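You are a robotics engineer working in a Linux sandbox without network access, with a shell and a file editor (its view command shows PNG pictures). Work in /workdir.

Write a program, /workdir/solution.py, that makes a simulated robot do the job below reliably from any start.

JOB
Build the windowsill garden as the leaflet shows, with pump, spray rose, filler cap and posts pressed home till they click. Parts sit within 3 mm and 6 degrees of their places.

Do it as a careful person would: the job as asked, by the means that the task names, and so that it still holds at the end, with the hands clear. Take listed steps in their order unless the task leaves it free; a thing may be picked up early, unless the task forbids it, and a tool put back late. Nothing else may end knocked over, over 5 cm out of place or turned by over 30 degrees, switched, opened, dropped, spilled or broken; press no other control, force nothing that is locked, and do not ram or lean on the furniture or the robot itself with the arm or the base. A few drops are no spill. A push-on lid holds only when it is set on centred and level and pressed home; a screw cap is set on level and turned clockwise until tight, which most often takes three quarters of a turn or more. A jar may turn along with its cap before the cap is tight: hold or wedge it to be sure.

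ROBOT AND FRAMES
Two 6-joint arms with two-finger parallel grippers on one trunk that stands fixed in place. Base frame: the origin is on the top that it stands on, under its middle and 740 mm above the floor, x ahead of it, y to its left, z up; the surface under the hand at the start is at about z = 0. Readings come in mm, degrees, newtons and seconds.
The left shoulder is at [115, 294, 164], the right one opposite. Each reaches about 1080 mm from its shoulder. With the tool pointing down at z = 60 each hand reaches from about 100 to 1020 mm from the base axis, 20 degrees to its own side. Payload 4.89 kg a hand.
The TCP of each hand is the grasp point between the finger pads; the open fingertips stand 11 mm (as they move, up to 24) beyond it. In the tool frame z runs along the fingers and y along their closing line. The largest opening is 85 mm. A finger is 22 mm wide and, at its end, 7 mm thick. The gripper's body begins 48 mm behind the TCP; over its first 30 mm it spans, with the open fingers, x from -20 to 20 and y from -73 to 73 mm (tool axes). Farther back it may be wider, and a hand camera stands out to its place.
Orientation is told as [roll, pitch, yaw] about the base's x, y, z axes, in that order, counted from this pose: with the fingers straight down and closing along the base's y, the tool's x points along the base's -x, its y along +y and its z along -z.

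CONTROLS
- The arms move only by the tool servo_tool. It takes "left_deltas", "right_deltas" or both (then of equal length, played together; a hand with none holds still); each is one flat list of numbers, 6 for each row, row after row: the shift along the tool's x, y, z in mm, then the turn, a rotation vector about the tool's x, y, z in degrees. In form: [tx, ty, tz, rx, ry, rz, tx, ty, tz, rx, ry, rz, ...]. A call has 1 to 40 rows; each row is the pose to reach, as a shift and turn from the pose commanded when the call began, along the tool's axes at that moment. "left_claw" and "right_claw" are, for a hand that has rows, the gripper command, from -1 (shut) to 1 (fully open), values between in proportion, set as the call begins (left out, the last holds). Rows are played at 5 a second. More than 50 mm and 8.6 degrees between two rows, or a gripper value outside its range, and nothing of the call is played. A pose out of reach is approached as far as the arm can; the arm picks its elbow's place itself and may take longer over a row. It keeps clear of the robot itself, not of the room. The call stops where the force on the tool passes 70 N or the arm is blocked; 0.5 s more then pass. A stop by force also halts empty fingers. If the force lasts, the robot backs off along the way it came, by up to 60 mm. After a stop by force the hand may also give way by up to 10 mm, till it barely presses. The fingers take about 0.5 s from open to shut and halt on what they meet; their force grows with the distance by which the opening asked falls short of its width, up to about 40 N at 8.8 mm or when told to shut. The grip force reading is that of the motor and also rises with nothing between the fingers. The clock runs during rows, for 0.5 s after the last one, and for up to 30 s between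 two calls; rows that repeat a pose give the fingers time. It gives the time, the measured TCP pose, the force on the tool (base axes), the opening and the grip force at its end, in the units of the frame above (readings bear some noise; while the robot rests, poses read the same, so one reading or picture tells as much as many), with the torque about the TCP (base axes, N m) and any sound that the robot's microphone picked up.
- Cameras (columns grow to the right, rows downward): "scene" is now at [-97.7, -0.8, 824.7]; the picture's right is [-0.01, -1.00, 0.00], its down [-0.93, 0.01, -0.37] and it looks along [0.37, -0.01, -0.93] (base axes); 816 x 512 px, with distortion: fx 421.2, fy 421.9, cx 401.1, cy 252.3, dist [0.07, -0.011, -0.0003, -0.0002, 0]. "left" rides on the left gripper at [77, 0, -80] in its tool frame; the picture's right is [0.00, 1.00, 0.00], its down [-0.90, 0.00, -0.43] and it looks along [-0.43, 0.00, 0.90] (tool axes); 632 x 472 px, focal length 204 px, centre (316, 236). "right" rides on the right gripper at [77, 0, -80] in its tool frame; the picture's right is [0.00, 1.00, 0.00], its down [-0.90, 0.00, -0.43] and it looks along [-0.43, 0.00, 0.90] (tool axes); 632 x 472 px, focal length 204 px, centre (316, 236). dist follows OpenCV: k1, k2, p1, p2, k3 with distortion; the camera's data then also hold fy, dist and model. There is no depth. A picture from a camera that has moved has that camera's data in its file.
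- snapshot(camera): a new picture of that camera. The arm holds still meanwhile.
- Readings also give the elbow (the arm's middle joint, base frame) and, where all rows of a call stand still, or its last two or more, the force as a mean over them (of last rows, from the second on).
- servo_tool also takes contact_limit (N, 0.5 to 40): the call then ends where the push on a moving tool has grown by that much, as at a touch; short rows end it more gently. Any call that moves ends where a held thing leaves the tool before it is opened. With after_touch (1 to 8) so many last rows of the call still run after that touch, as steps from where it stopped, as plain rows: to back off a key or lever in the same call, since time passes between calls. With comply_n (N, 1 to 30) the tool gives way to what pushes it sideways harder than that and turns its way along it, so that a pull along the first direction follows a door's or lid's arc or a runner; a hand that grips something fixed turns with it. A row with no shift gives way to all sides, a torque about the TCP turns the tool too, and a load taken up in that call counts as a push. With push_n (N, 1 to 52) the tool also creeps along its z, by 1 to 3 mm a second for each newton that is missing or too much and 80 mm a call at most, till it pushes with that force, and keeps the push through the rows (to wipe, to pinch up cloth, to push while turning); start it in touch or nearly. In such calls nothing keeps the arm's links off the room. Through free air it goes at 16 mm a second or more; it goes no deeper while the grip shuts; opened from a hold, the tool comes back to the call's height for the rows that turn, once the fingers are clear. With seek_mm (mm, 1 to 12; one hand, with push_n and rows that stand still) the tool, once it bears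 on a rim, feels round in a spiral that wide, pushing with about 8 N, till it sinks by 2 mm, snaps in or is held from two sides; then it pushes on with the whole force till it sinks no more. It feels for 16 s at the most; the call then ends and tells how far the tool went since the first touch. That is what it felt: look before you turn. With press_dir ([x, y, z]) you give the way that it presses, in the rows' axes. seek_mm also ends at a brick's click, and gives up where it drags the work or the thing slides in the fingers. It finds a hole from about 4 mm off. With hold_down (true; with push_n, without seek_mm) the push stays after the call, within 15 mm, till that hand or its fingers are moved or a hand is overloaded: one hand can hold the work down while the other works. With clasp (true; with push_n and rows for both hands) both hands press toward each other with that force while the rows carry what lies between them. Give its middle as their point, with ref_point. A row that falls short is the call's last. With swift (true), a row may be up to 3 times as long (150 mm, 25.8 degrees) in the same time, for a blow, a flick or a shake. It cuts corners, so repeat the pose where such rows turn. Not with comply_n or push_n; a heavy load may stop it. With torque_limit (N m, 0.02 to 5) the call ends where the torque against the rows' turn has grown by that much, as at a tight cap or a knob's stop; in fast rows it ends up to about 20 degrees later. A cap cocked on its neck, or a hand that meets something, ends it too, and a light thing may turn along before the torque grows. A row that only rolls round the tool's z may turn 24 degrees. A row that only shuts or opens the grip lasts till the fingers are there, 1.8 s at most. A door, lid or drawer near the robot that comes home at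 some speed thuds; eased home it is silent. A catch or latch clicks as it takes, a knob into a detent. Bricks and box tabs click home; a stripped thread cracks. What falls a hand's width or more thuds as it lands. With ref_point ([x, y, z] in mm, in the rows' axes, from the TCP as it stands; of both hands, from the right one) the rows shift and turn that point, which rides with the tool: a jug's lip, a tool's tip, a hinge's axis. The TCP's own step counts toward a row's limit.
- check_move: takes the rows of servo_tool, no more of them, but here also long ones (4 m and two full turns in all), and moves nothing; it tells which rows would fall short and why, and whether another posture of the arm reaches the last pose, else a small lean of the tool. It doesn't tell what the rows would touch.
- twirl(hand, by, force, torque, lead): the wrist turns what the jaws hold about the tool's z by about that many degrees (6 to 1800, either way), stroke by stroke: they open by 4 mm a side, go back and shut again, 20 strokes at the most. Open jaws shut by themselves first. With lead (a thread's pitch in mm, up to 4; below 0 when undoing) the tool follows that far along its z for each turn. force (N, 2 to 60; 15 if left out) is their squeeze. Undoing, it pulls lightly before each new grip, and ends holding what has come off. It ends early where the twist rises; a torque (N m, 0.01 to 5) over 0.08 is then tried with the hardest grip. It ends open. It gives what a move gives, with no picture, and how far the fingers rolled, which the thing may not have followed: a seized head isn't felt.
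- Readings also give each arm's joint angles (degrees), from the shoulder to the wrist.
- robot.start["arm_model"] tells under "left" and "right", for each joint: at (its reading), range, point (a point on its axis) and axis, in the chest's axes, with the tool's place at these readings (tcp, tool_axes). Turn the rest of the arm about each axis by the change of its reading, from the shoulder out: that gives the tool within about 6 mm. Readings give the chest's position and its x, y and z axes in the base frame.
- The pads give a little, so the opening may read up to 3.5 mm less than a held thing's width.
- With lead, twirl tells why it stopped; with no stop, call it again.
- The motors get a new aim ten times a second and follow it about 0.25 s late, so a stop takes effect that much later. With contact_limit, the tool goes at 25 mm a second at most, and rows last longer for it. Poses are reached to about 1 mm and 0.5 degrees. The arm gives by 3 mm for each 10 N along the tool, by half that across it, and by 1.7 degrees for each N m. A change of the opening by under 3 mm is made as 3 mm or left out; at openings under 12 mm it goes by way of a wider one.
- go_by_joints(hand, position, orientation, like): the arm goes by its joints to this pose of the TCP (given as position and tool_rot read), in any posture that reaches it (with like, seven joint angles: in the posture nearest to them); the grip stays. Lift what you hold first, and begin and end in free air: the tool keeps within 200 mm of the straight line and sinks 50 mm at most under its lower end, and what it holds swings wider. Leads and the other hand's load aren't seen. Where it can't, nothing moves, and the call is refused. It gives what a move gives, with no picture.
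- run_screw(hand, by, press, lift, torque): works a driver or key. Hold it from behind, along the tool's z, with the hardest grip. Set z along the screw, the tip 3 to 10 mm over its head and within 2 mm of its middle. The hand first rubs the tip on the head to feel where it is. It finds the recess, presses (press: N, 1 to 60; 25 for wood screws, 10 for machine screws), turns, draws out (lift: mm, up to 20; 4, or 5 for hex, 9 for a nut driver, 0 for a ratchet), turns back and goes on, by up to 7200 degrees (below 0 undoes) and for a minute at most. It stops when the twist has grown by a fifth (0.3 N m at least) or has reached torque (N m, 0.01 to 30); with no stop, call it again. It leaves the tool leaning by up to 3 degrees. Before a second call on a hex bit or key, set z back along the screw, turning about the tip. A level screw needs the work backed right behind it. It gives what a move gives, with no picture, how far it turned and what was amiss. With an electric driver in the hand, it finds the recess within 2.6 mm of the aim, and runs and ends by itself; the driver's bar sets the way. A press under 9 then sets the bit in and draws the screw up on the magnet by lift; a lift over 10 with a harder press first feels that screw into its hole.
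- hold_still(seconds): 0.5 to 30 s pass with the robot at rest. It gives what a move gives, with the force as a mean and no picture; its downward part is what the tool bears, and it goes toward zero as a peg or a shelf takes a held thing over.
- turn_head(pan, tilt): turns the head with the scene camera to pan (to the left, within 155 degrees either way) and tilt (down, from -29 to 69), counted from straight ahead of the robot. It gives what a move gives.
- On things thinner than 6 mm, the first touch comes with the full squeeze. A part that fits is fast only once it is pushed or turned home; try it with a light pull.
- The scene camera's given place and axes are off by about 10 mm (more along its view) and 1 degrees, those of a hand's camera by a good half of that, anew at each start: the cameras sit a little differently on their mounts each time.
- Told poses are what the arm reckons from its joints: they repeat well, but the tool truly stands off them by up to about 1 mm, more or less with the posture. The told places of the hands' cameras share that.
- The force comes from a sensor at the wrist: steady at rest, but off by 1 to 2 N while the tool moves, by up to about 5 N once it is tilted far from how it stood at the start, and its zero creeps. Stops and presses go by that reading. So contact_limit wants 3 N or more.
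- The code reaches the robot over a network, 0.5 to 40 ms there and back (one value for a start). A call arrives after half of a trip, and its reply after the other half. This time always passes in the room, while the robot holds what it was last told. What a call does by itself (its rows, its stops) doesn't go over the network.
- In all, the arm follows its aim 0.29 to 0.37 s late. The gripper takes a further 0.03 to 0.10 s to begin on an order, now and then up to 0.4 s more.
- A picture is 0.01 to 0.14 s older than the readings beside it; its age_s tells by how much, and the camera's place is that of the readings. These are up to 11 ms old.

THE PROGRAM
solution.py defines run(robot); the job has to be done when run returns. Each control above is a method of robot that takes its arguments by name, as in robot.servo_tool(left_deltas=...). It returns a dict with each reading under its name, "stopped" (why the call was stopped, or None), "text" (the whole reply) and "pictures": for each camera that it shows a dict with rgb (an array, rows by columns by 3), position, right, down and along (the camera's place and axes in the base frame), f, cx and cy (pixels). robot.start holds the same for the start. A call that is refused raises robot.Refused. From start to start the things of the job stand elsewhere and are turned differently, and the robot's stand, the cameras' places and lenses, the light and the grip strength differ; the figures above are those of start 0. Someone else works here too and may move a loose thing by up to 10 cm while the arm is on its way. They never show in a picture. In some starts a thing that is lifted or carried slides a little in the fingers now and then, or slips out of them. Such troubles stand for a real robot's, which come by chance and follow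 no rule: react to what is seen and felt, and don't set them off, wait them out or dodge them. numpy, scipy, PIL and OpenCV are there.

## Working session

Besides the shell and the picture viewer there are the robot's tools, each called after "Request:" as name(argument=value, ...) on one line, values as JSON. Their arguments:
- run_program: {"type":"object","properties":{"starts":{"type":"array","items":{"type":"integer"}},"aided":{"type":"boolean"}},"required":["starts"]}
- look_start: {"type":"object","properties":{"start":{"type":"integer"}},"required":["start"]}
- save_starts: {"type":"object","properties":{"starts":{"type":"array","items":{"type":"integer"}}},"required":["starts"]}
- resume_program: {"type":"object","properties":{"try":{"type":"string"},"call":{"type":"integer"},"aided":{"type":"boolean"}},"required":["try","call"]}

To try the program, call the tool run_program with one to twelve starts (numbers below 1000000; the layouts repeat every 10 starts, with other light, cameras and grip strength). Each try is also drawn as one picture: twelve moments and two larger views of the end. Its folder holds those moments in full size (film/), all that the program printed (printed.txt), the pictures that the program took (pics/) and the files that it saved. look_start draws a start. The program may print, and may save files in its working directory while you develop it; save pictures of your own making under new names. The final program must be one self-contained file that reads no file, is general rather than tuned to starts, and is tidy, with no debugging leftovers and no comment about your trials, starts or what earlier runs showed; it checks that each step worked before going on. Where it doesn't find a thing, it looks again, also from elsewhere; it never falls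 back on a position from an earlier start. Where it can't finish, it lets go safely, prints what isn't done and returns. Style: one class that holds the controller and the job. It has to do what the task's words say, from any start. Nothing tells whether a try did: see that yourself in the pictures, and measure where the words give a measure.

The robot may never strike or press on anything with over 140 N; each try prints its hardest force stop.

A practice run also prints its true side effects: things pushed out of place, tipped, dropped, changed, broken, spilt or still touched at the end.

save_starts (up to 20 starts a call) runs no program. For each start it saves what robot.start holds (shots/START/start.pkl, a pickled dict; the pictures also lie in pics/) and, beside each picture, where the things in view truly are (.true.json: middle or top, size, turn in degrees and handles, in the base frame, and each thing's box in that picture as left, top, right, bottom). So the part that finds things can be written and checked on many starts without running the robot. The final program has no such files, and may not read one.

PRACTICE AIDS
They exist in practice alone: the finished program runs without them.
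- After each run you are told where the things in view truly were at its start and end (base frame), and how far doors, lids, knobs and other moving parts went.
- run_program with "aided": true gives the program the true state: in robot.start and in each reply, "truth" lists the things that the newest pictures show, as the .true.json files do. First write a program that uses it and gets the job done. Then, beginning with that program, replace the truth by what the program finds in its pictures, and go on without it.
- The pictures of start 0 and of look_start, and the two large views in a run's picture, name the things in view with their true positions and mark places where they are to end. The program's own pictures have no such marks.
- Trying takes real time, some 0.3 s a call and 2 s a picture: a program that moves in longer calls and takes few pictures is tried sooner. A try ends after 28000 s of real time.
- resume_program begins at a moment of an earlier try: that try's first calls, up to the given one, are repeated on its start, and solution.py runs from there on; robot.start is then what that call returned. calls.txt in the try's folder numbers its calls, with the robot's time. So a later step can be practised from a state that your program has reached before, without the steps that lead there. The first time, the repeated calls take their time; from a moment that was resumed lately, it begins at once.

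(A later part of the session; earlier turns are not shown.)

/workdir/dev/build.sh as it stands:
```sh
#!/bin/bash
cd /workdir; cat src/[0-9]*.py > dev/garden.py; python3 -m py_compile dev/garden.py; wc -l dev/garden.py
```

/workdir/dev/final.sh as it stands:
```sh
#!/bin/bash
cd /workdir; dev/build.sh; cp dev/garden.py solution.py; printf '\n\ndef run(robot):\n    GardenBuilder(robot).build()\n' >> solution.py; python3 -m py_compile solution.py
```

```bash
cd /workdir && cat dev/t93.py; echo ------; cat dev/t95.py; echo ------; cat dev/ends.py; cat dev/ends.txt | tail -5
```

```text
from meas import *
import collections
tank,est,ends=pickle.load(open('/tmp/t87.pkl','rb'))
TRUE=[-139.5,174,-142,179,-132,-141,-142,-176,-174,-173.5]
runs=collections.defaultdict(list)
for name,(k,last) in ends.items():
    d=collections.defaultdict(list)
    for i,c in last.items(): d[STEPS[i][0]].append(c)
    runs[k].append((name,d))
for l in open('ends.txt'):
    a,P,dip,bar,cap=[np.array(x.split(),float) for x in l.split('|')]; P=P.reshape(-1,2)
    runs[int(a[0])%10].append((f'099_start{int(a[0])}',dict(deck=[a[1:3]],basket=P[::3],pod=P[1::3],dome=P[2::3],bar=[bar[:2]])))
E=collections.defaultdict(list)
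for k in range(10):
    e=np.array(est[k]); yaw=TRUE[k]+np.median((e[:,2]-TRUE[k]+90)%180-90); c0=np.median(e[:,:2],0)
    bars=np.array([d['bar'][0] for _,d in runs[k] if len(d.get('bar',[])) and norm(d['bar'][0]-c0)<4]); decks=np.array([d['deck'][0] for _,d in runs[k] if len(d.get('deck',[])) and norm(d['deck'][0]-c0)<4])
    print(k,'est',c0.round(1),round(yaw,2),'bars',bars.mean(0).round(1),len(bars),'decks',decks.mean(0).round(1),decks.std(0).round(1),len(decks))
    c=(c0+bars.mean(0)+decks.mean(0))/3; F=inverse(flat_poses(*c,yaw))
    for name,d in runs[k]:
        if name.strip('/')[:3]<'026': continue
        for kind in('basket','pod','dome','deck','bar'):
            for p in d.get(kind,[]):
                q=carry(F,[[*p,0]])[0,:2]; q=q-np.sign(q)*[98,33]*(kind not in('deck','bar'))
                if norm(q)<8: E[kind].append((*q,))
                if 8>norm(q)>2.4: print('  ',name,kind,q.round(1))
for kind,e in E.items():
    e=np.array(e); print(kind,len(e),'mean',e.mean(0).round(2),'sd',e.std(0).round(2),'pct',np.percentile(norm(e),[50,90,99,100]).round(1))
------
from meas import *
import re,collections
TRUE=[(321.6,91.1,-139.43),(515.8,-182.7,173.73),(302.9,57.5,-141.54),(539.6,-140.1,178.93),(306.5,89.8,-131.83),(385.8,61.3,-141.21),(251,92.4,-141.74),(553.6,-96,-176.46),(319.1,-99.8,-174.3),(552.6,-77.7,-173.47)]
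D=[];L=[]
for run in sorted(glob.glob('../runs/02[3-9]_*')+glob.glob('../runs/03[01]_*')):
    n=int(run.split('start')[-1])
    try: g,V=loadrun(run,only=lambda v:False)
    except Exception: continue
    S={int(re.findall(r'state(\d+)',s)[0]):pickle.load(open(s,'rb')) for s in glob.glob(run+'/state[0-9]*.pkl')}
    log=open(run+'/log.txt').read()
    for k in sorted(S):
        if k+1 not in S: continue
        kind,_,P=STEPS[k]; d=S[k+1]; v=[v for v in V if v.call<=d['call']][-1]; T=[t['pose'] for t in d['things'] if t['kind']=='tank'][0]
        near=[w for w in V if abs(w.index-v.index)<1]; deck=[t for w in near for t in w.truth or [] if 'deck' in t['name']]
        if not deck or v.tag!='verify': continue
        c=np.array(deck[0]['centre'][:2]); A=g.pads(v)[:2,:2]
        if kind=='deck':
            m=re.findall(r'fit deck \(v%d\) moved \[([^]]*)\] \[([^]]*)\]'%v.index,log)[0]; mv=np.array(m[0].split(),float)[:2]; e=c-TRUE[n%10][:2]
            if norm(e)<4: D.append((*mv@A,*e@A,float(m[1].split()[2]),(heading(T)-TRUE[n%10][2]+90)%180-90))
        if kind in LOOSE_FITS:
            th=[t for t in d['things'] if t['kind']==kind and t['seat'] is not None and norm(t['seat'][:2,3]-P[:2])<5]
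            seat=carry(T,[P])[0,:2]; tr=[t for t in v.truth if t['name'].split()[-1]==kind and norm(t['centre'][:2]-seat)<10]
            if th and tr: L.append((LOOSE_FITS.index(kind),*(th[0]['pose'][:2,3]-seat)@A,*(tr[0]['centre'][:2]-c-(seat-T[:2,3]))@A,*(tr[0]['centre'][:2]-seat)@A,int(run[8:11])))
D=np.array(D);L=np.array(L); np.set_printoptions(precision=2,suppress=True)
print('deck',len(D),'measured mean/sd',D[:,:2].mean(0),D[:,:2].std(0),'true',D[:,2:4].mean(0),D[:,2:4].std(0),'diff sd',(D[:,:2]-D[:,2:4]).std(0),'slope',[round(np.polyfit(D[:,i],D[:,i+2],1)[0],2) for i in(0,1)],'yaw',D[:,4:].std(0),np.abs(D[:,4]).max())
for i,kind in enumerate(LOOSE_FITS):
    s=L[(L[:,0]==i)&(L[:,-1]>=26)]; print(kind,len(s),'measured',s[:,1:3].mean(0),s[:,1:3].std(0),'true vs deck',s[:,3:5].mean(0),s[:,3:5].std(0),'diff sd',(s[:,1:3]-s[:,3:5]).std(0),'slope',[round(np.polyfit(s[:,j+1],s[:,j+3],1)[0],2) for j in(0,1)],'pct',np.percentile(norm(s[:,1:3]),[50,80,90,95,100]))
------
"""largest sideways error of each kind, against the deck and against the bar (which sits on the tank's posts)"""
from garden import *
import sys
for l in open('ends.txt'):
    if sys.argv[1:] and l.split()[0] not in sys.argv[1:]: continue
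    a,P,dip,bar,cap=[np.array(x.split(),float) for x in l.split('|')]; P=P.reshape(-1,2); out=[]
    yaw=a[3]+((bar[2]-a[3]+90)%180-90)/2
    for c in (a[1:3],bar[:2]):
        F=flat_poses(*c,yaw); L=lambda p:carry(inverse(F),np.c_[np.atleast_2d(p),np.zeros(len(np.atleast_2d(p)))])[:,:2]
        e=norm(np.abs(L(P))-[98,33]).reshape(4,3).max(0); full=all(len({tuple(s) for s in np.sign(L(P[k::3]))})==4 for k in range(3))
        out.append(' '.join(f'{x:.1f}' for x in [*e,norm(L(dip)-[0,-44])[0],norm(L(cap)-[0,44])[0]]))
    print(int(a[0]),'basket/pod/dome/dip/cap vs deck',out[0],'| vs bar',out[1],'| bar-deck %.1f'%norm(a[1:3]-bar[:2]),'all holes' if full else 'HOLE EMPTY')
145 386 62 -141 | 483 98 442 150 330 -25 288 26 331 -25 484 98 330 -25 289 26 289 26 442 149 484 99 441 150 | 358 96 | 385 61 -141 | 414 27
146 251 93 -142 | 195 7 308 179 308 180 154 58 154 59 195 7 348 127 348 127 348 127 308 180 195 8 154 59 | 224 128 | 251 93 -142 | 278 59
147 553 -96 -177 | 652 -123 653 -123 651 -123 648 -57 453 -68 649 -57 457 -134 457 -134 453 -67 453 -68 648 -57 457 -134 | 550 -52 | 554 -96 4 | 555 -140
148 319 -99 -174 | 225 -141 225 -142 413 -57 420 -123 219 -76 225 -141 218 -76 420 -122 219 -75 413 -57 413 -57 420 -122 | 314 -56 | 319 -100 -174 | 323 -143
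149 553 -78 -173 | 452 -57 655 -100 460 -123 646 -33 460 -122 646 -32 460 -123 452 -56 451 -57 654 -99 647 -34 654 -98 | 548 -34 | 553 -78 -174 | 558 -121
```

```bash
cd /workdir && dev/final.sh && cp -r src /tmp/src_v33 && awk 'length>120' solution.py | wc -l && wc -l solution.py && md5sum solution.py && tail -5 solution.py; df -h /workdir | tail -1; free -m
```

```text
2124 dev/garden.py
0
2128 solution.py
8121b40fb31bd63c5cb6c46e52086eb1  solution.py
        print('Not done: ' + ', '.join(step[0] for step in steps) if steps else 'The garden is built.')


def run(robot):
    GardenBuilder(robot).build()
/dev/vda        252G  7.2G   74G   9% /
               total        used        free      shared  buff/cache   available
Mem:            3984         409        3087          13         739        3575
Swap:              0           0           0
```

Request:
run_program(starts=[150,151,152,153,154])

```text
start 150: the program ran to its end; ended at 1364 s after 807 calls; force stops 0; side effects: none; picture: runs/034_start150/film.png
truly, at the start (base frame, mm): planting deck middle [363.0, -183.0, 16.0], turned -127.0 degrees; slotted basket middle [300.0, 443.0, 23.0], turned -37.0 degrees; cress pod middle [511.0, 323.0, 32.0], turned 44.0 degrees; growing dome middle [233.0, 376.0, 22.0], turned 19.0 degrees; slotted basket middle [568.0, 579.0, 23.0], turned 11.0 degrees; cress pod middle [404.0, 333.0, 32.0], turned -10.0 degrees; growing dome middle [79.0, 174.0, 22.0], turned 120.0 degrees; slotted basket middle [589.0, 418.0, 23.0], turned 68.0 degrees; cress pod middle [178.0, 261.0, 32.0], turned 117.0 degrees; growing dome middle [72.0, 59.0, 22.0], turned -138.0 degrees; slotted basket middle [619.0, 327.0, 23.0], turned -3.0 degrees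; cress pod middle [508.0, 205.0, 32.0], turned -52.0 degrees; growing dome middle [183.0, -126.0, 22.0], turned 21.0 degrees; dipstick middle [300.0, 268.0, 35.0], turned 13.0 degrees; lamp bar middle [-76.0, -142.0, 8.0], turned -48.0 degrees; small pump middle [484.0, 41.0, 16.0], turned -137.0 degrees
truly, at the end (base frame, mm): planting deck middle [321.0, 91.0, 77.0], turned -139.0 degrees; slotted basket middle [268.0, 3.0, 62.0], turned -86.0 degrees; cress pod middle [374.0, 180.0, 74.0], turned 24.0 degrees; growing dome middle [225.0, 53.0, 95.0], turned -46.0 degrees; slotted basket middle [373.0, 179.0, 62.0], turned -39.0 degrees; cress pod middle [225.0, 52.0, 74.0], turned -75.0 degrees; growing dome middle [268.0, 4.0, 95.0], turned 129.0 degrees; slotted basket middle [225.0, 53.0, 62.0], turned 4.0 degrees; cress pod middle [268.0, 4.0, 74.0], turned 53.0 degrees; growing dome middle [416.0, 130.0, 95.0], turned -53.0 degrees; slotted basket middle [416.0, 129.0, 62.0], turned 22.0 degrees; cress pod middle [417.0, 129.0, 74.0], turned -86.0 degrees; growing dome middle [374.0, 180.0, 95.0], turned -12.0 degrees; dipstick middle [292.0, 124.0, 53.0], turned 9.0 degrees; lamp bar middle [321.0, 91.0, 180.0], turned -140.0 degrees; filler cap middle [349.0, 58.0, 83.0], turned 80.0 degrees
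The garden is built.

start 151: the program ran to its end; ended at 1650 s after 965 calls; force stops 0; side effects: none; picture: runs/034_start151/film.png
truly, at the start (base frame, mm): planting deck middle [471.0, -465.0, 16.0], turned 96.0 degrees; slotted basket middle [772.0, 80.0, 23.0], turned -33.0 degrees; cress pod middle [1015.0, 18.0, 32.0], turned -66.0 degrees; growing dome middle [405.0, 54.0, 22.0], turned 66.0 degrees; slotted basket middle [851.0, -140.0, 23.0], turned 179.0 degrees; cress pod middle [1082.0, -122.0, 32.0], turned 118.0 degrees; growing dome middle [550.0, -2.0, 22.0], turned -162.0 degrees; slotted basket middle [754.0, -69.0, 23.0], turned -52.0 degrees; cress pod middle [866.0, -223.0, 32.0], turned -68.0 degrees; growing dome middle [290.0, -388.0, 22.0], turned -118.0 degrees; slotted basket middle [928.0, -64.0, 23.0], turned 126.0 degrees; cress pod middle [1010.0, -111.0, 32.0], turned 18.0 degrees; growing dome middle [263.0, -72.0, 22.0], turned -9.0 degrees; dipstick middle [154.0, -44.0, 35.0], turned -80.0 degrees; lamp bar middle [133.0, -241.0, 8.0], turned -5.0 degrees; small pump middle [787.0, -225.0, 16.0], turned -38.0 degrees
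truly, at the end (base frame, mm): planting deck middle [516.0, -183.0, 77.0], turned 174.0 degrees; slotted basket middle [610.0, -226.0, 62.0], turned -39.0 degrees; cress pod middle [423.0, -139.0, 74.0], turned -89.0 degrees; growing dome middle [610.0, -225.0, 95.0], turned 75.0 degrees; slotted basket middle [423.0, -138.0, 62.0], turned 127.0 degrees; cress pod middle [416.0, -204.0, 74.0], turned 66.0 degrees; growing dome middle [618.0, -161.0, 95.0], turned -168.0 degrees; slotted basket middle [618.0, -161.0, 62.0], turned -58.0 degrees; cress pod middle [618.0, -161.0, 74.0], turned -59.0 degrees; growing dome middle [416.0, -205.0, 95.0], turned -109.0 degrees; slotted basket middle [416.0, -204.0, 62.0], turned 135.0 degrees; cress pod middle [610.0, -226.0, 74.0], turned 12.0 degrees; growing dome middle [423.0, -138.0, 95.0], turned 0.0 degrees; dipstick middle [522.0, -139.0, 53.0], turned -71.0 degrees; lamp bar middle [517.0, -183.0, 180.0], turned 174.0 degrees; filler cap middle [511.0, -226.0, 83.0], turned 25.0 degrees
The garden is built.

start 152: the program ran to its end; ended at 1519 s after 900 calls; force stops 0; side effects: none; picture: runs/034_start152/film.png
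truly, at the start (base frame, mm): planting deck middle [435.0, -94.0, 16.0], turned -139.0 degrees; slotted basket middle [265.0, 351.0, 23.0], turned 19.0 degrees; cress pod middle [470.0, 204.0, 32.0], turned -8.0 degrees; growing dome middle [108.0, 206.0, 22.0], turned 66.0 degrees; slotted basket middle [195.0, 271.0, 23.0], turned -10.0 degrees; cress pod middle [530.0, 255.0, 32.0], turned -16.0 degrees; growing dome middle [-121.0, -148.0, 22.0], turned 133.0 degrees; slotted basket middle [365.0, 282.0, 23.0], turned -35.0 degrees; cress pod middle [557.0, 180.0, 32.0], turned -124.0 degrees; growing dome middle [225.0, 161.0, 22.0], turned -66.0 degrees; slotted basket middle [469.0, 366.0, 23.0], turned 145.0 degrees; cress pod middle [562.0, 331.0, 32.0], turned 41.0 degrees; growing dome middle [193.0, -201.0, 22.0], turned 150.0 degrees; dipstick middle [141.0, 125.0, 35.0], turned 142.0 degrees; lamp bar middle [-7.0, -181.0, 8.0], turned -51.0 degrees; spray rose middle [519.0, 544.0, 13.0], turned 177.0 degrees
truly, at the end (base frame, mm): planting deck middle [302.0, 57.0, 77.0], turned -142.0 degrees; slotted basket middle [204.0, 21.0, 62.0], turned -93.0 degrees; cress pod middle [358.0, 144.0, 74.0], turned 0.0 degrees; growing dome middle [204.0, 22.0, 95.0], turned 75.0 degrees; slotted basket middle [245.0, -30.0, 62.0], turned -47.0 degrees; cress pod middle [398.0, 92.0, 74.0], turned -68.0 degrees; growing dome middle [245.0, -30.0, 95.0], turned -179.0 degrees; slotted basket middle [399.0, 92.0, 62.0], turned -26.0 degrees; cress pod middle [245.0, -31.0, 74.0], turned -160.0 degrees; growing dome middle [359.0, 143.0, 95.0], turned -38.0 degrees; slotted basket middle [358.0, 143.0, 62.0], turned 108.0 degrees; cress pod middle [205.0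, 21.0, 74.0], turned -14.0 degrees; growing dome middle [399.0, 93.0, 95.0], turned -140.0 degrees; dipstick middle [275.0, 91.0, 53.0], turned 166.0 degrees; lamp bar middle [302.0, 57.0, 180.0], turned 39.0 degrees; filler cap middle [329.0, 22.0, 83.0], turned -103.0 degrees
The pump has slipped out of the fingers.
The deck has slipped out of the fingers.
The garden is built.

start 153: the program ran to its end; ended at 1532 s after 936 calls; force stops 0; side effects: none; picture: runs/034_start153/film.png
truly, at the start (base frame, mm): planting deck middle [540.0, -395.0, 16.0], turned 87.0 degrees; slotted basket middle [774.0, 102.0, 23.0], turned 49.0 degrees; cress pod middle [842.0, -139.0, 32.0], turned -28.0 degrees; growing dome middle [341.0, 90.0, 22.0], turned -111.0 degrees; slotted basket middle [1011.0, -18.0, 23.0], turned 178.0 degrees; cress pod middle [911.0, -131.0, 32.0], turned 60.0 degrees; growing dome middle [416.0, 6.0, 22.0], turned -100.0 degrees; slotted basket middle [756.0, -182.0, 23.0], turned -164.0 degrees; cress pod middle [1002.0, -132.0, 32.0], turned 124.0 degrees; growing dome middle [348.0, -333.0, 22.0], turned -149.0 degrees; slotted basket middle [903.0, 162.0, 23.0], turned 108.0 degrees; cress pod middle [760.0, -28.0, 32.0], turned -153.0 degrees; growing dome middle [7.0, -117.0, 22.0], turned 18.0 degrees; dipstick middle [403.0, -254.0, 35.0], turned 91.0 degrees; lamp bar middle [119.0, -171.0, 8.0], turned -96.0 degrees; small pump middle [524.0, 79.0, 16.0], turned 45.0 degrees
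truly, at the end (base frame, mm): planting deck middle [540.0, -139.0, 77.0], turned 179.0 degrees; slotted basket middle [639.0, -108.0, 62.0], turned 33.0 degrees; cress pod middle [637.0, -174.0, 74.0], turned -28.0 degrees; growing dome middle [639.0, -108.0, 95.0], turned -141.0 degrees; slotted basket middle [441.0, -170.0, 62.0], turned 162.0 degrees; cress pod middle [443.0, -104.0, 74.0], turned 89.0 degrees; growing dome middle [637.0, -174.0, 95.0], turned -115.0 degrees; slotted basket middle [637.0, -174.0, 62.0], turned -150.0 degrees; cress pod middle [442.0, -170.0, 74.0], turned 154.0 degrees; growing dome middle [443.0, -104.0, 95.0], turned -136.0 degrees; slotted basket middle [442.0, -104.0, 62.0], turned 78.0 degrees; cress pod middle [639.0, -107.0, 74.0], turned -168.0 degrees; growing dome middle [441.0, -170.0, 95.0], turned 2.0 degrees; dipstick middle [541.0, -95.0, 53.0], turned 30.0 degrees; lamp bar middle [541.0, -140.0, 180.0], turned -1.0 degrees; filler cap middle [539.0, -183.0, 83.0], turned 9.0 degrees
The garden is built.

start 154: the program ran to its end; ended at 1496 s after 860 calls; force stops 0; side effects: none; picture: runs/034_start154/film.png
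truly, at the start (base frame, mm): planting deck middle [406.0, -96.0, 16.0], turned -121.0 degrees; slotted basket middle [271.0, 243.0, 23.0], turned 84.0 degrees; cress pod middle [424.0, 397.0, 32.0], turned 178.0 degrees; growing dome middle [211.0, -190.0, 22.0], turned -147.0 degrees; slotted basket middle [445.0, 606.0, 23.0], turned -77.0 degrees; cress pod middle [559.0, 432.0, 32.0], turned 21.0 degrees; growing dome middle [-46.0, -319.0, 22.0], turned 163.0 degrees; slotted basket middle [379.0, 341.0, 23.0], turned 37.0 degrees; cress pod middle [234.0, 328.0, 32.0], turned 95.0 degrees; growing dome middle [160.0, 210.0, 22.0], turned 126.0 degrees; slotted basket middle [660.0, 501.0, 23.0], turned -52.0 degrees; cress pod middle [345.0, 465.0, 32.0], turned -3.0 degrees; growing dome middle [105.0, 111.0, 22.0], turned -61.0 degrees; dipstick middle [16.0, 94.0, 35.0], turned -147.0 degrees; lamp bar middle [93.0, -299.0, 8.0], turned 140.0 degrees; small pump middle [626.0, 356.0, 16.0], turned 96.0 degrees
truly, at the end (base frame, mm): planting deck middle [305.0, 90.0, 77.0], turned -132.0 degrees; slotted basket middle [265.0, -5.0, 62.0], turned 87.0 degrees; cress pod middle [395.0, 141.0, 74.0], turned 136.0 degrees; growing dome middle [395.0, 141.0, 95.0], turned 111.0 degrees; slotted basket middle [345.0, 185.0, 62.0], turned -134.0 degrees; cress pod middle [346.0, 185.0, 74.0], turned -5.0 degrees; growing dome middle [265.0, -6.0, 95.0], turned -148.0 degrees; slotted basket middle [216.0, 40.0, 62.0], turned 26.0 degrees; cress pod middle [265.0, -4.0, 74.0], turned 54.0 degrees; growing dome middle [216.0, 40.0, 95.0], turned 129.0 degrees; slotted basket middle [395.0, 141.0, 62.0], turned -79.0 degrees; cress pod middle [215.0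, 39.0, 74.0], turned -75.0 degrees; growing dome middle [346.0, 185.0, 95.0], turned 2.0 degrees; dipstick middle [273.0, 119.0, 53.0], turned -99.0 degrees; lamp bar middle [306.0, 91.0, 180.0], turned 48.0 degrees; filler cap middle [338.0, 61.0, 83.0], turned 36.0 degrees
The garden is built.
```

```bash
cd /workdir/dev && cat >> ends.txt <<'E'
150 321 91 -139 | 268 3 374 180 225 53 373 179 225 52 268 4 225 53 268 4 416 130 416 129 417 129 374 180 | 292 124 | 321 91 -140 | 349 58
151 516 -183 174 | 610 -226 423 -139 610 -225 423 -138 416 -204 618 -161 618 -161 618 -161 416 -205 416 -204 610 -226 423 -138 | 522 -139 | 517 -183 174 | 511 -226
152 302 57 -142 | 204 21 358 144 204 22 245 -30 398 92 245 -30 399 92 245 -31 359 143 358 143 205 21 399 93 | 275 91 | 302 57 39 | 329 22
153 540 -139 179 | 639 -108 637 -174 639 -108 441 -170 443 -104 637 -174 637 -174 442 -170 443 -104 442 -104 639 -107 441 -170 | 541 -95 | 541 -140 -1 | 539 -183
154 305 90 -132 | 265 -5 395 141 395 141 345 185 346 185 265 -6 216 40 265 -4 216 40 395 141 215 39 346 185 | 273 119 | 306 91 48 | 338 61
E
export OMP_NUM_THREADS=1; python3 ends.py 150 151 152 153 154; cat endpics.py; python3 endpics.py ../runs/034_*; ls ../runs/034_start150; for r in ../runs/034_*; do grep -c -i "snap" $r/calls.txt; done; head -5 ../runs/034_start150/calls.txt | cut -c1-200
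```

```text
150 basket/pod/dome/dip/cap vs deck 1.3 1.7 1.7 0.6 0.7 | vs bar 1.3 1.7 1.7 0.6 0.7 | bar-deck 0.0 all holes
151 basket/pod/dome/dip/cap vs deck 2.2 1.8 2.2 1.4 0.9 | vs bar 1.9 1.6 1.9 0.5 1.6 | bar-deck 1.0 all holes
152 basket/pod/dome/dip/cap vs deck 1.1 1.4 1.2 0.6 0.7 | vs bar 1.1 1.4 1.2 0.6 0.7 | bar-deck 0.0 all holes
153 basket/pod/dome/dip/cap vs deck 0.7 0.8 0.5 0.2 0.2 | vs bar 2.1 1.8 1.9 1.3 1.6 | bar-deck 1.4 all holes
154 basket/pod/dome/dip/cap vs deck 1.3 1.4 1.5 0.8 0.5 | vs bar 2.2 1.5 2.1 1.5 0.9 | bar-deck 1.4 all holes
import sys,cv2,numpy as np,glob
ims=[]
for r in sys.argv[1:]:
    P=sorted(glob.glob(r+'/pics/*.png'),key=lambda p:int(p.split('/')[-1].split('_')[0]))
    a=cv2.imread(P[-1])[:330,116:516][::-1,::-1]; b=cv2.imread(r+'/film.png')[600:,692:1228]
    im=np.vstack([cv2.resize(a,(320,264),interpolation=cv2.INTER_AREA),cv2.resize(b,(320,239),interpolation=cv2.INTER_AREA)]); cv2.putText(im,r[-3:],(5,20),0,0.6,(0,255,255),2); ims.append(im)
cv2.imwrite('/workdir/dev/m1.png',np.hstack(ims))
calls.txt
film
film.png
pics
printed.txt
solution.py
168
195
190
190
176
1 1.3 s servo_tool
2 3.0 s servo_tool
3 4.1 s servo_tool
4 5.8 s servo_tool
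5 9.3 s servo_tool
```

View /workdir/dev/m1.png

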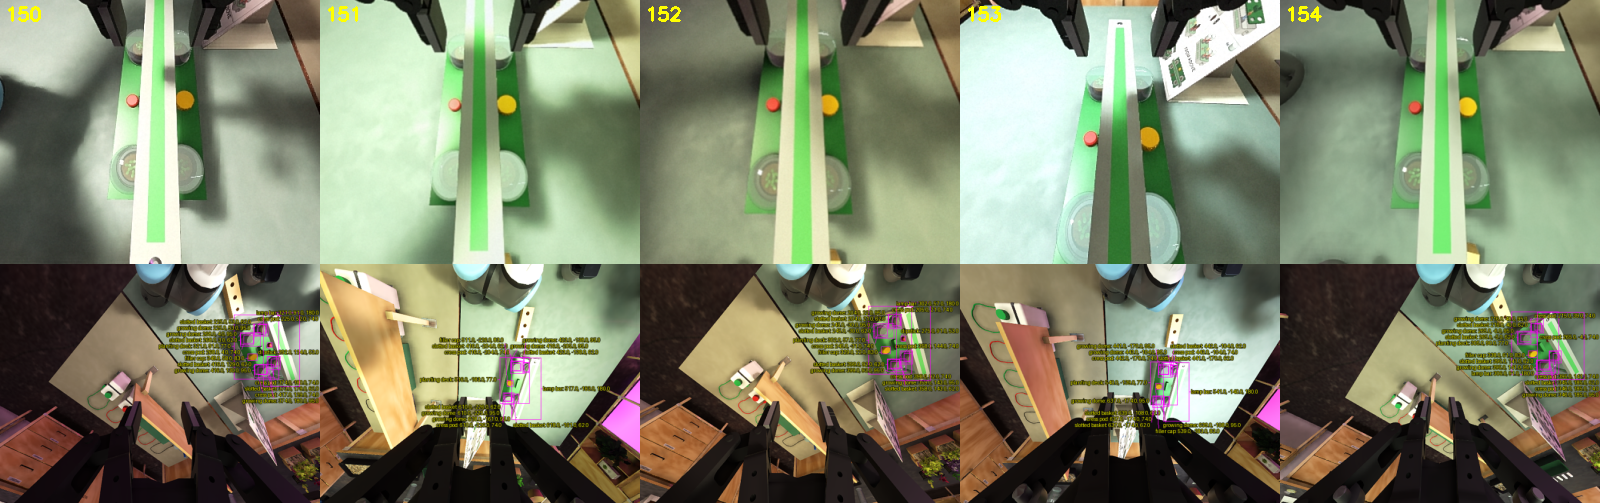

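Request:
run_program(starts=[155,156,157,158,159])

```text
start 155: the program ran to its end; ended at 1355 s after 851 calls; force stops 0; side effects: none; picture: runs/035_start155/film.png
truly, at the start (base frame, mm): planting deck middle [487.0, -120.0, 16.0], turned -145.0 degrees; slotted basket middle [656.0, 327.0, 23.0], turned -109.0 degrees; cress pod middle [517.0, 240.0, 32.0], turned -3.0 degrees; slotted basket middle [499.0, 430.0, 23.0], turned -98.0 degrees; cress pod middle [749.0, 537.0, 32.0], turned 64.0 degrees; growing dome middle [255.0, 153.0, 22.0], turned -22.0 degrees; slotted basket middle [275.0, 345.0, 23.0], turned 65.0 degrees; cress pod middle [399.0, 520.0, 32.0], turned 144.0 degrees; slotted basket middle [450.0, 274.0, 23.0], turned 32.0 degrees; cress pod middle [631.0, 165.0, 32.0], turned 0.0 degrees; growing dome middle [328.0, -239.0, 22.0], turned -70.0 degrees; small pump middle [786.0, 340.0, 16.0], turned 71.0 degrees; spray rose middle [750.0, 399.0, 13.0], turned 144.0 degrees; filler cap middle [568.0, 197.0, 9.0], turned -66.0 degrees; garden tank middle [386.0, 61.0, 34.0], turned -141.0 degrees; leaflet middle [821.0, 128.0, 133.0], turned -139.0 degrees
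truly, at the end (base frame, mm): planting deck middle [386.0, 62.0, 77.0], turned -141.0 degrees; slotted basket middle [482.0, 98.0, 62.0], turned -130.0 degrees; cress pod middle [442.0, 150.0, 74.0], turned -10.0 degrees; growing dome middle [330.0, -24.0, 95.0], turned 17.0 degrees; slotted basket middle [289.0, 27.0, 62.0], turned -149.0 degrees; cress pod middle [330.0, -25.0, 74.0], turned -2.0 degrees; growing dome middle [482.0, 98.0, 95.0], turned -13.0 degrees; slotted basket middle [330.0, -24.0, 62.0], turned 58.0 degrees; cress pod middle [288.0, 27.0, 74.0], turned 62.0 degrees; growing dome middle [289.0, 28.0, 95.0], turned -77.0 degrees; slotted basket middle [442.0, 150.0, 62.0], turned -49.0 degrees; cress pod middle [483.0, 99.0, 74.0], turned 8.0 degrees; growing dome middle [442.0, 150.0, 95.0], turned -46.0 degrees; dipstick middle [358.0, 97.0, 53.0], turned 132.0 degrees; lamp bar middle [385.0, 61.0, 180.0], turned -141.0 degrees; filler cap middle [413.0, 28.0, 83.0], turned -87.0 degrees
The garden is built.

start 156: the program ran to its end; ended at 1447 s after 861 calls; force stops 0; side effects: none; picture: runs/035_start156/film.png
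truly, at the start (base frame, mm): planting deck middle [364.0, -97.0, 16.0], turned -133.0 degrees; slotted basket middle [221.0, 259.0, 23.0], turned 8.0 degrees; cress pod middle [654.0, 361.0, 32.0], turned 14.0 degrees; growing dome middle [156.0, -158.0, 22.0], turned 60.0 degrees; slotted basket middle [292.0, 406.0, 23.0], turned -45.0 degrees; cress pod middle [494.0, 378.0, 32.0], turned 106.0 degrees; growing dome middle [-75.0, -62.0, 22.0], turned -40.0 degrees; slotted basket middle [430.0, 331.0, 23.0], turned 131.0 degrees; cress pod middle [517.0, 463.0, 32.0], turned -74.0 degrees; growing dome middle [-38.0, 94.0, 22.0], turned -19.0 degrees; slotted basket middle [575.0, 294.0, 23.0], turned -140.0 degrees; cress pod middle [479.0, 263.0, 32.0], turned -17.0 degrees; growing dome middle [98.0, -253.0, 22.0], turned 75.0 degrees; dipstick middle [118.0, 177.0, 35.0], turned -47.0 degrees; lamp bar middle [-176.0, -189.0, 8.0], turned -80.0 degrees; small pump middle [202.0, 347.0, 16.0], turned -76.0 degrees
truly, at the end (base frame, mm): planting deck middle [252.0, 92.0, 77.0], turned -142.0 degrees; slotted basket middle [195.0, 5.0, 62.0], turned -14.0 degrees; cress pod middle [350.0, 126.0, 74.0], turned -8.0 degrees; growing dome middle [309.0, 178.0, 95.0], turned 128.0 degrees; slotted basket middle [154.0, 57.0, 62.0], turned -67.0 degrees; cress pod middle [195.0, 5.0, 74.0], turned 39.0 degrees; growing dome middle [196.0, 5.0, 95.0], turned -31.0 degrees; slotted basket middle [350.0, 127.0, 62.0], turned 103.0 degrees; cress pod middle [153.0, 57.0, 74.0], turned -156.0 degrees; growing dome middle [350.0, 126.0, 95.0], turned 4.0 degrees; slotted basket middle [308.0, 178.0, 62.0], turned -162.0 degrees; cress pod middle [309.0,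 178.0, 74.0], turned -37.0 degrees; growing dome middle [154.0, 58.0, 95.0], turned 123.0 degrees; dipstick middle [225.0, 126.0, 53.0], turned 7.0 degrees; lamp bar middle [251.0, 93.0, 180.0], turned -142.0 degrees; filler cap middle [279.0, 58.0, 83.0], turned 18.0 degrees
The garden is built.

start 157: the program ran to its end; ended at 1633 s after 990 calls; force stops 0; side effects: none; picture: runs/035_start157/film.png
truly, at the start (base frame, mm): planting deck middle [539.0, -365.0, 16.0], turned -63.0 degrees; slotted basket middle [602.0, 155.0, 23.0], turned 82.0 degrees; cress pod middle [903.0, -119.0, 32.0], turned 120.0 degrees; growing dome middle [495.0, 191.0, 22.0], turned 164.0 degrees; slotted basket middle [485.0, 82.0, 23.0], turned 148.0 degrees; cress pod middle [939.0, 56.0, 32.0], turned -76.0 degrees; growing dome middle [356.0, -255.0, 22.0], turned -153.0 degrees; slotted basket middle [992.0, -80.0, 23.0], turned 64.0 degrees; cress pod middle [1005.0, 7.0, 32.0], turned -106.0 degrees; growing dome middle [373.0, 108.0, 22.0], turned -35.0 degrees; slotted basket middle [594.0, 48.0, 23.0], turned -130.0 degrees; cress pod middle [842.0, -40.0, 32.0], turned 30.0 degrees; growing dome middle [207.0, 26.0, 22.0], turned -2.0 degrees; dipstick middle [121.0, -192.0, 35.0], turned 9.0 degrees; lamp bar middle [122.0, 29.0, 8.0], turned -89.0 degrees; small pump middle [705.0, 115.0, 16.0], turned 68.0 degrees
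truly, at the end (base frame, mm): planting deck middle [554.0, -97.0, 77.0], turned -177.0 degrees; slotted basket middle [654.0, -124.0, 62.0], turned 70.0 degrees; cress pod middle [654.0, -124.0, 74.0], turned 167.0 degrees; growing dome middle [654.0, -123.0, 95.0], turned 123.0 degrees; slotted basket middle [649.0, -58.0, 62.0], turned 121.0 degrees; cress pod middle [454.0, -70.0, 74.0], turned -90.0 degrees; growing dome middle [650.0, -59.0, 95.0], turned -123.0 degrees; slotted basket middle [458.0, -135.0, 62.0], turned 112.0 degrees; cress pod middle [458.0, -136.0, 74.0], turned 17.0 degrees; growing dome middle [454.0, -71.0, 95.0], turned -47.0 degrees; slotted basket middle [454.0, -70.0, 62.0], turned 174.0 degrees; cress pod middle [650.0, -58.0, 74.0], turned 33.0 degrees; growing dome middle [458.0, -134.0, 95.0], turned -20.0 degrees; dipstick middle [551.0, -53.0, 53.0], turned 42.0 degrees; lamp bar middle [553.0, -96.0, 180.0], turned 4.0 degrees; filler cap middle [556.0, -141.0, 83.0], turned -168.0 degrees
The pod has slipped out of the fingers.
The garden is built.

start 158: the program ran to its end; ended at 511 s after 132 calls; force stops 0; side effects: none; picture: runs/035_start158/film.png
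truly, at the start (base frame, mm): planting deck middle [336.0, -359.0, 16.0], turned 44.0 degrees; slotted basket middle [482.0, 30.0, 23.0], turned 104.0 degrees; cress pod middle [836.0, 88.0, 32.0], turned 58.0 degrees; growing dome middle [233.0, 164.0, 22.0], turned -88.0 degrees; slotted basket middle [711.0, 163.0, 23.0], turned -177.0 degrees; cress pod middle [749.0, -77.0, 32.0], turned 175.0 degrees; slotted basket middle [401.0, 151.0, 23.0], turned -120.0 degrees; cress pod middle [728.0, -3.0, 32.0], turned -31.0 degrees; growing dome middle [-201.0, -29.0, 22.0], turned 133.0 degrees; slotted basket middle [782.0, 214.0, 23.0], turned -1.0 degrees; cress pod middle [576.0, 44.0, 32.0], turned -171.0 degrees; growing dome middle [76.0, 76.0, 22.0], turned -95.0 degrees; dipstick middle [348.0, 65.0, 35.0], turned 2.0 degrees; lamp bar middle [-93.0, -121.0, 8.0], turned -84.0 degrees; small pump middle [685.0, -91.0, 16.0], turned -27.0 degrees; spray rose middle [668.0, 53.0, 13.0], turned -151.0 degrees
truly, at the end (base frame, mm): planting deck middle [336.0, -359.0, 16.0], turned 44.0 degrees; slotted basket middle [482.0, 30.0, 23.0], turned 104.0 degrees; cress pod middle [836.0, 88.0, 32.0], turned 58.0 degrees; growing dome middle [233.0, 164.0, 22.0], turned -88.0 degrees; slotted basket middle [711.0, 163.0, 23.0], turned -177.0 degrees; cress pod middle [749.0, -77.0, 32.0], turned 175.0 degrees; growing dome middle [76.0, -292.0, 22.0], turned 82.0 degrees; slotted basket middle [401.0, 151.0, 23.0], turned -120.0 degrees; cress pod middle [728.0, -3.0, 32.0], turned -31.0 degrees; growing dome middle [-201.0, -29.0, 22.0], turned 133.0 degrees; slotted basket middle [782.0, 214.0, 23.0], turned -1.0 degrees; cress pod middle [576.0,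 44.0, 32.0], turned -171.0 degrees; growing dome middle [76.0, 76.0, 22.0], turned -95.0 degrees; dipstick middle [348.0, 65.0, 35.0], turned 2.0 degrees; lamp bar middle [-93.0, -121.0, 8.0], turned -84.0 degrees; small pump middle [685.0, -91.0, 16.0], turned -27.0 degrees
Not done: pump, rose, deck, cap, dipstick, basket, basket, basket, basket, pod, pod, pod, pod, dome, dome, dome, dome, post, post, bar

start 159: the program ran to its end; ended at 2263 s after 1162 calls; force stops 0; side effects: none; picture: runs/035_start159/film.png
truly, at the start (base frame, mm): planting deck middle [414.0, -327.0, 16.0], turned -139.0 degrees; slotted basket middle [1028.0, 186.0, 23.0], turned -52.0 degrees; cress pod middle [964.0, 121.0, 32.0], turned 14.0 degrees; slotted basket middle [812.0, 281.0, 23.0], turned -178.0 degrees; cress pod middle [1055.0, -2.0, 32.0], turned -90.0 degrees; growing dome middle [296.0, 3.0, 22.0], turned 169.0 degrees; slotted basket middle [661.0, 213.0, 23.0], turned 105.0 degrees; cress pod middle [963.0, -107.0, 32.0], turned 1.0 degrees; growing dome middle [55.0, -99.0, 22.0], turned 108.0 degrees; slotted basket middle [787.0, 106.0, 23.0], turned -19.0 degrees; cress pod middle [688.0, 113.0, 32.0], turned 174.0 degrees; growing dome middle [378.0, 102.0, 22.0], turned 119.0 degrees; dipstick middle [557.0, 63.0, 35.0], turned 61.0 degrees; lamp bar middle [156.0, -92.0, 8.0], turned -82.0 degrees; small pump middle [834.0, -108.0, 16.0], turned 24.0 degrees; spray rose middle [798.0, -11.0, 13.0], turned -21.0 degrees
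truly, at the end (base frame, mm): planting deck middle [552.0, -77.0, 77.0], turned -173.0 degrees; slotted basket middle [459.0, -121.0, 62.0], turned -61.0 degrees; cress pod middle [654.0, -99.0, 74.0], turned 5.0 degrees; growing dome middle [458.0, -121.0, 95.0], turned -132.0 degrees; slotted basket middle [451.0, -56.0, 62.0], turned 133.0 degrees; cress pod middle [458.0, -121.0, 74.0], turned -124.0 degrees; growing dome middle [647.0, -33.0, 95.0], turned -170.0 degrees; slotted basket middle [646.0, -33.0, 62.0], turned 81.0 degrees; cress pod middle [452.0, -57.0, 74.0], turned 37.0 degrees; growing dome middle [451.0, -57.0, 95.0], turned 70.0 degrees; slotted basket middle [653.0, -99.0, 62.0], turned -43.0 degrees; cress pod middle [647.0, -33.0, 74.0], turned 169.0 degrees; growing dome middle [653.0, -99.0, 95.0], turned 94.0 degrees; dipstick middle [546.0, -34.0, 53.0], turned 52.0 degrees; lamp bar middle [552.0, -77.0, 180.0], turned -174.0 degrees; filler cap middle [557.0, -121.0, 83.0], turned -174.0 degrees
The pump has slipped out of the fingers.
The pod has slipped out of the fingers.
The pod has slipped out of the fingers.
The bar has slipped out of the fingers.
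The garden is built.
```

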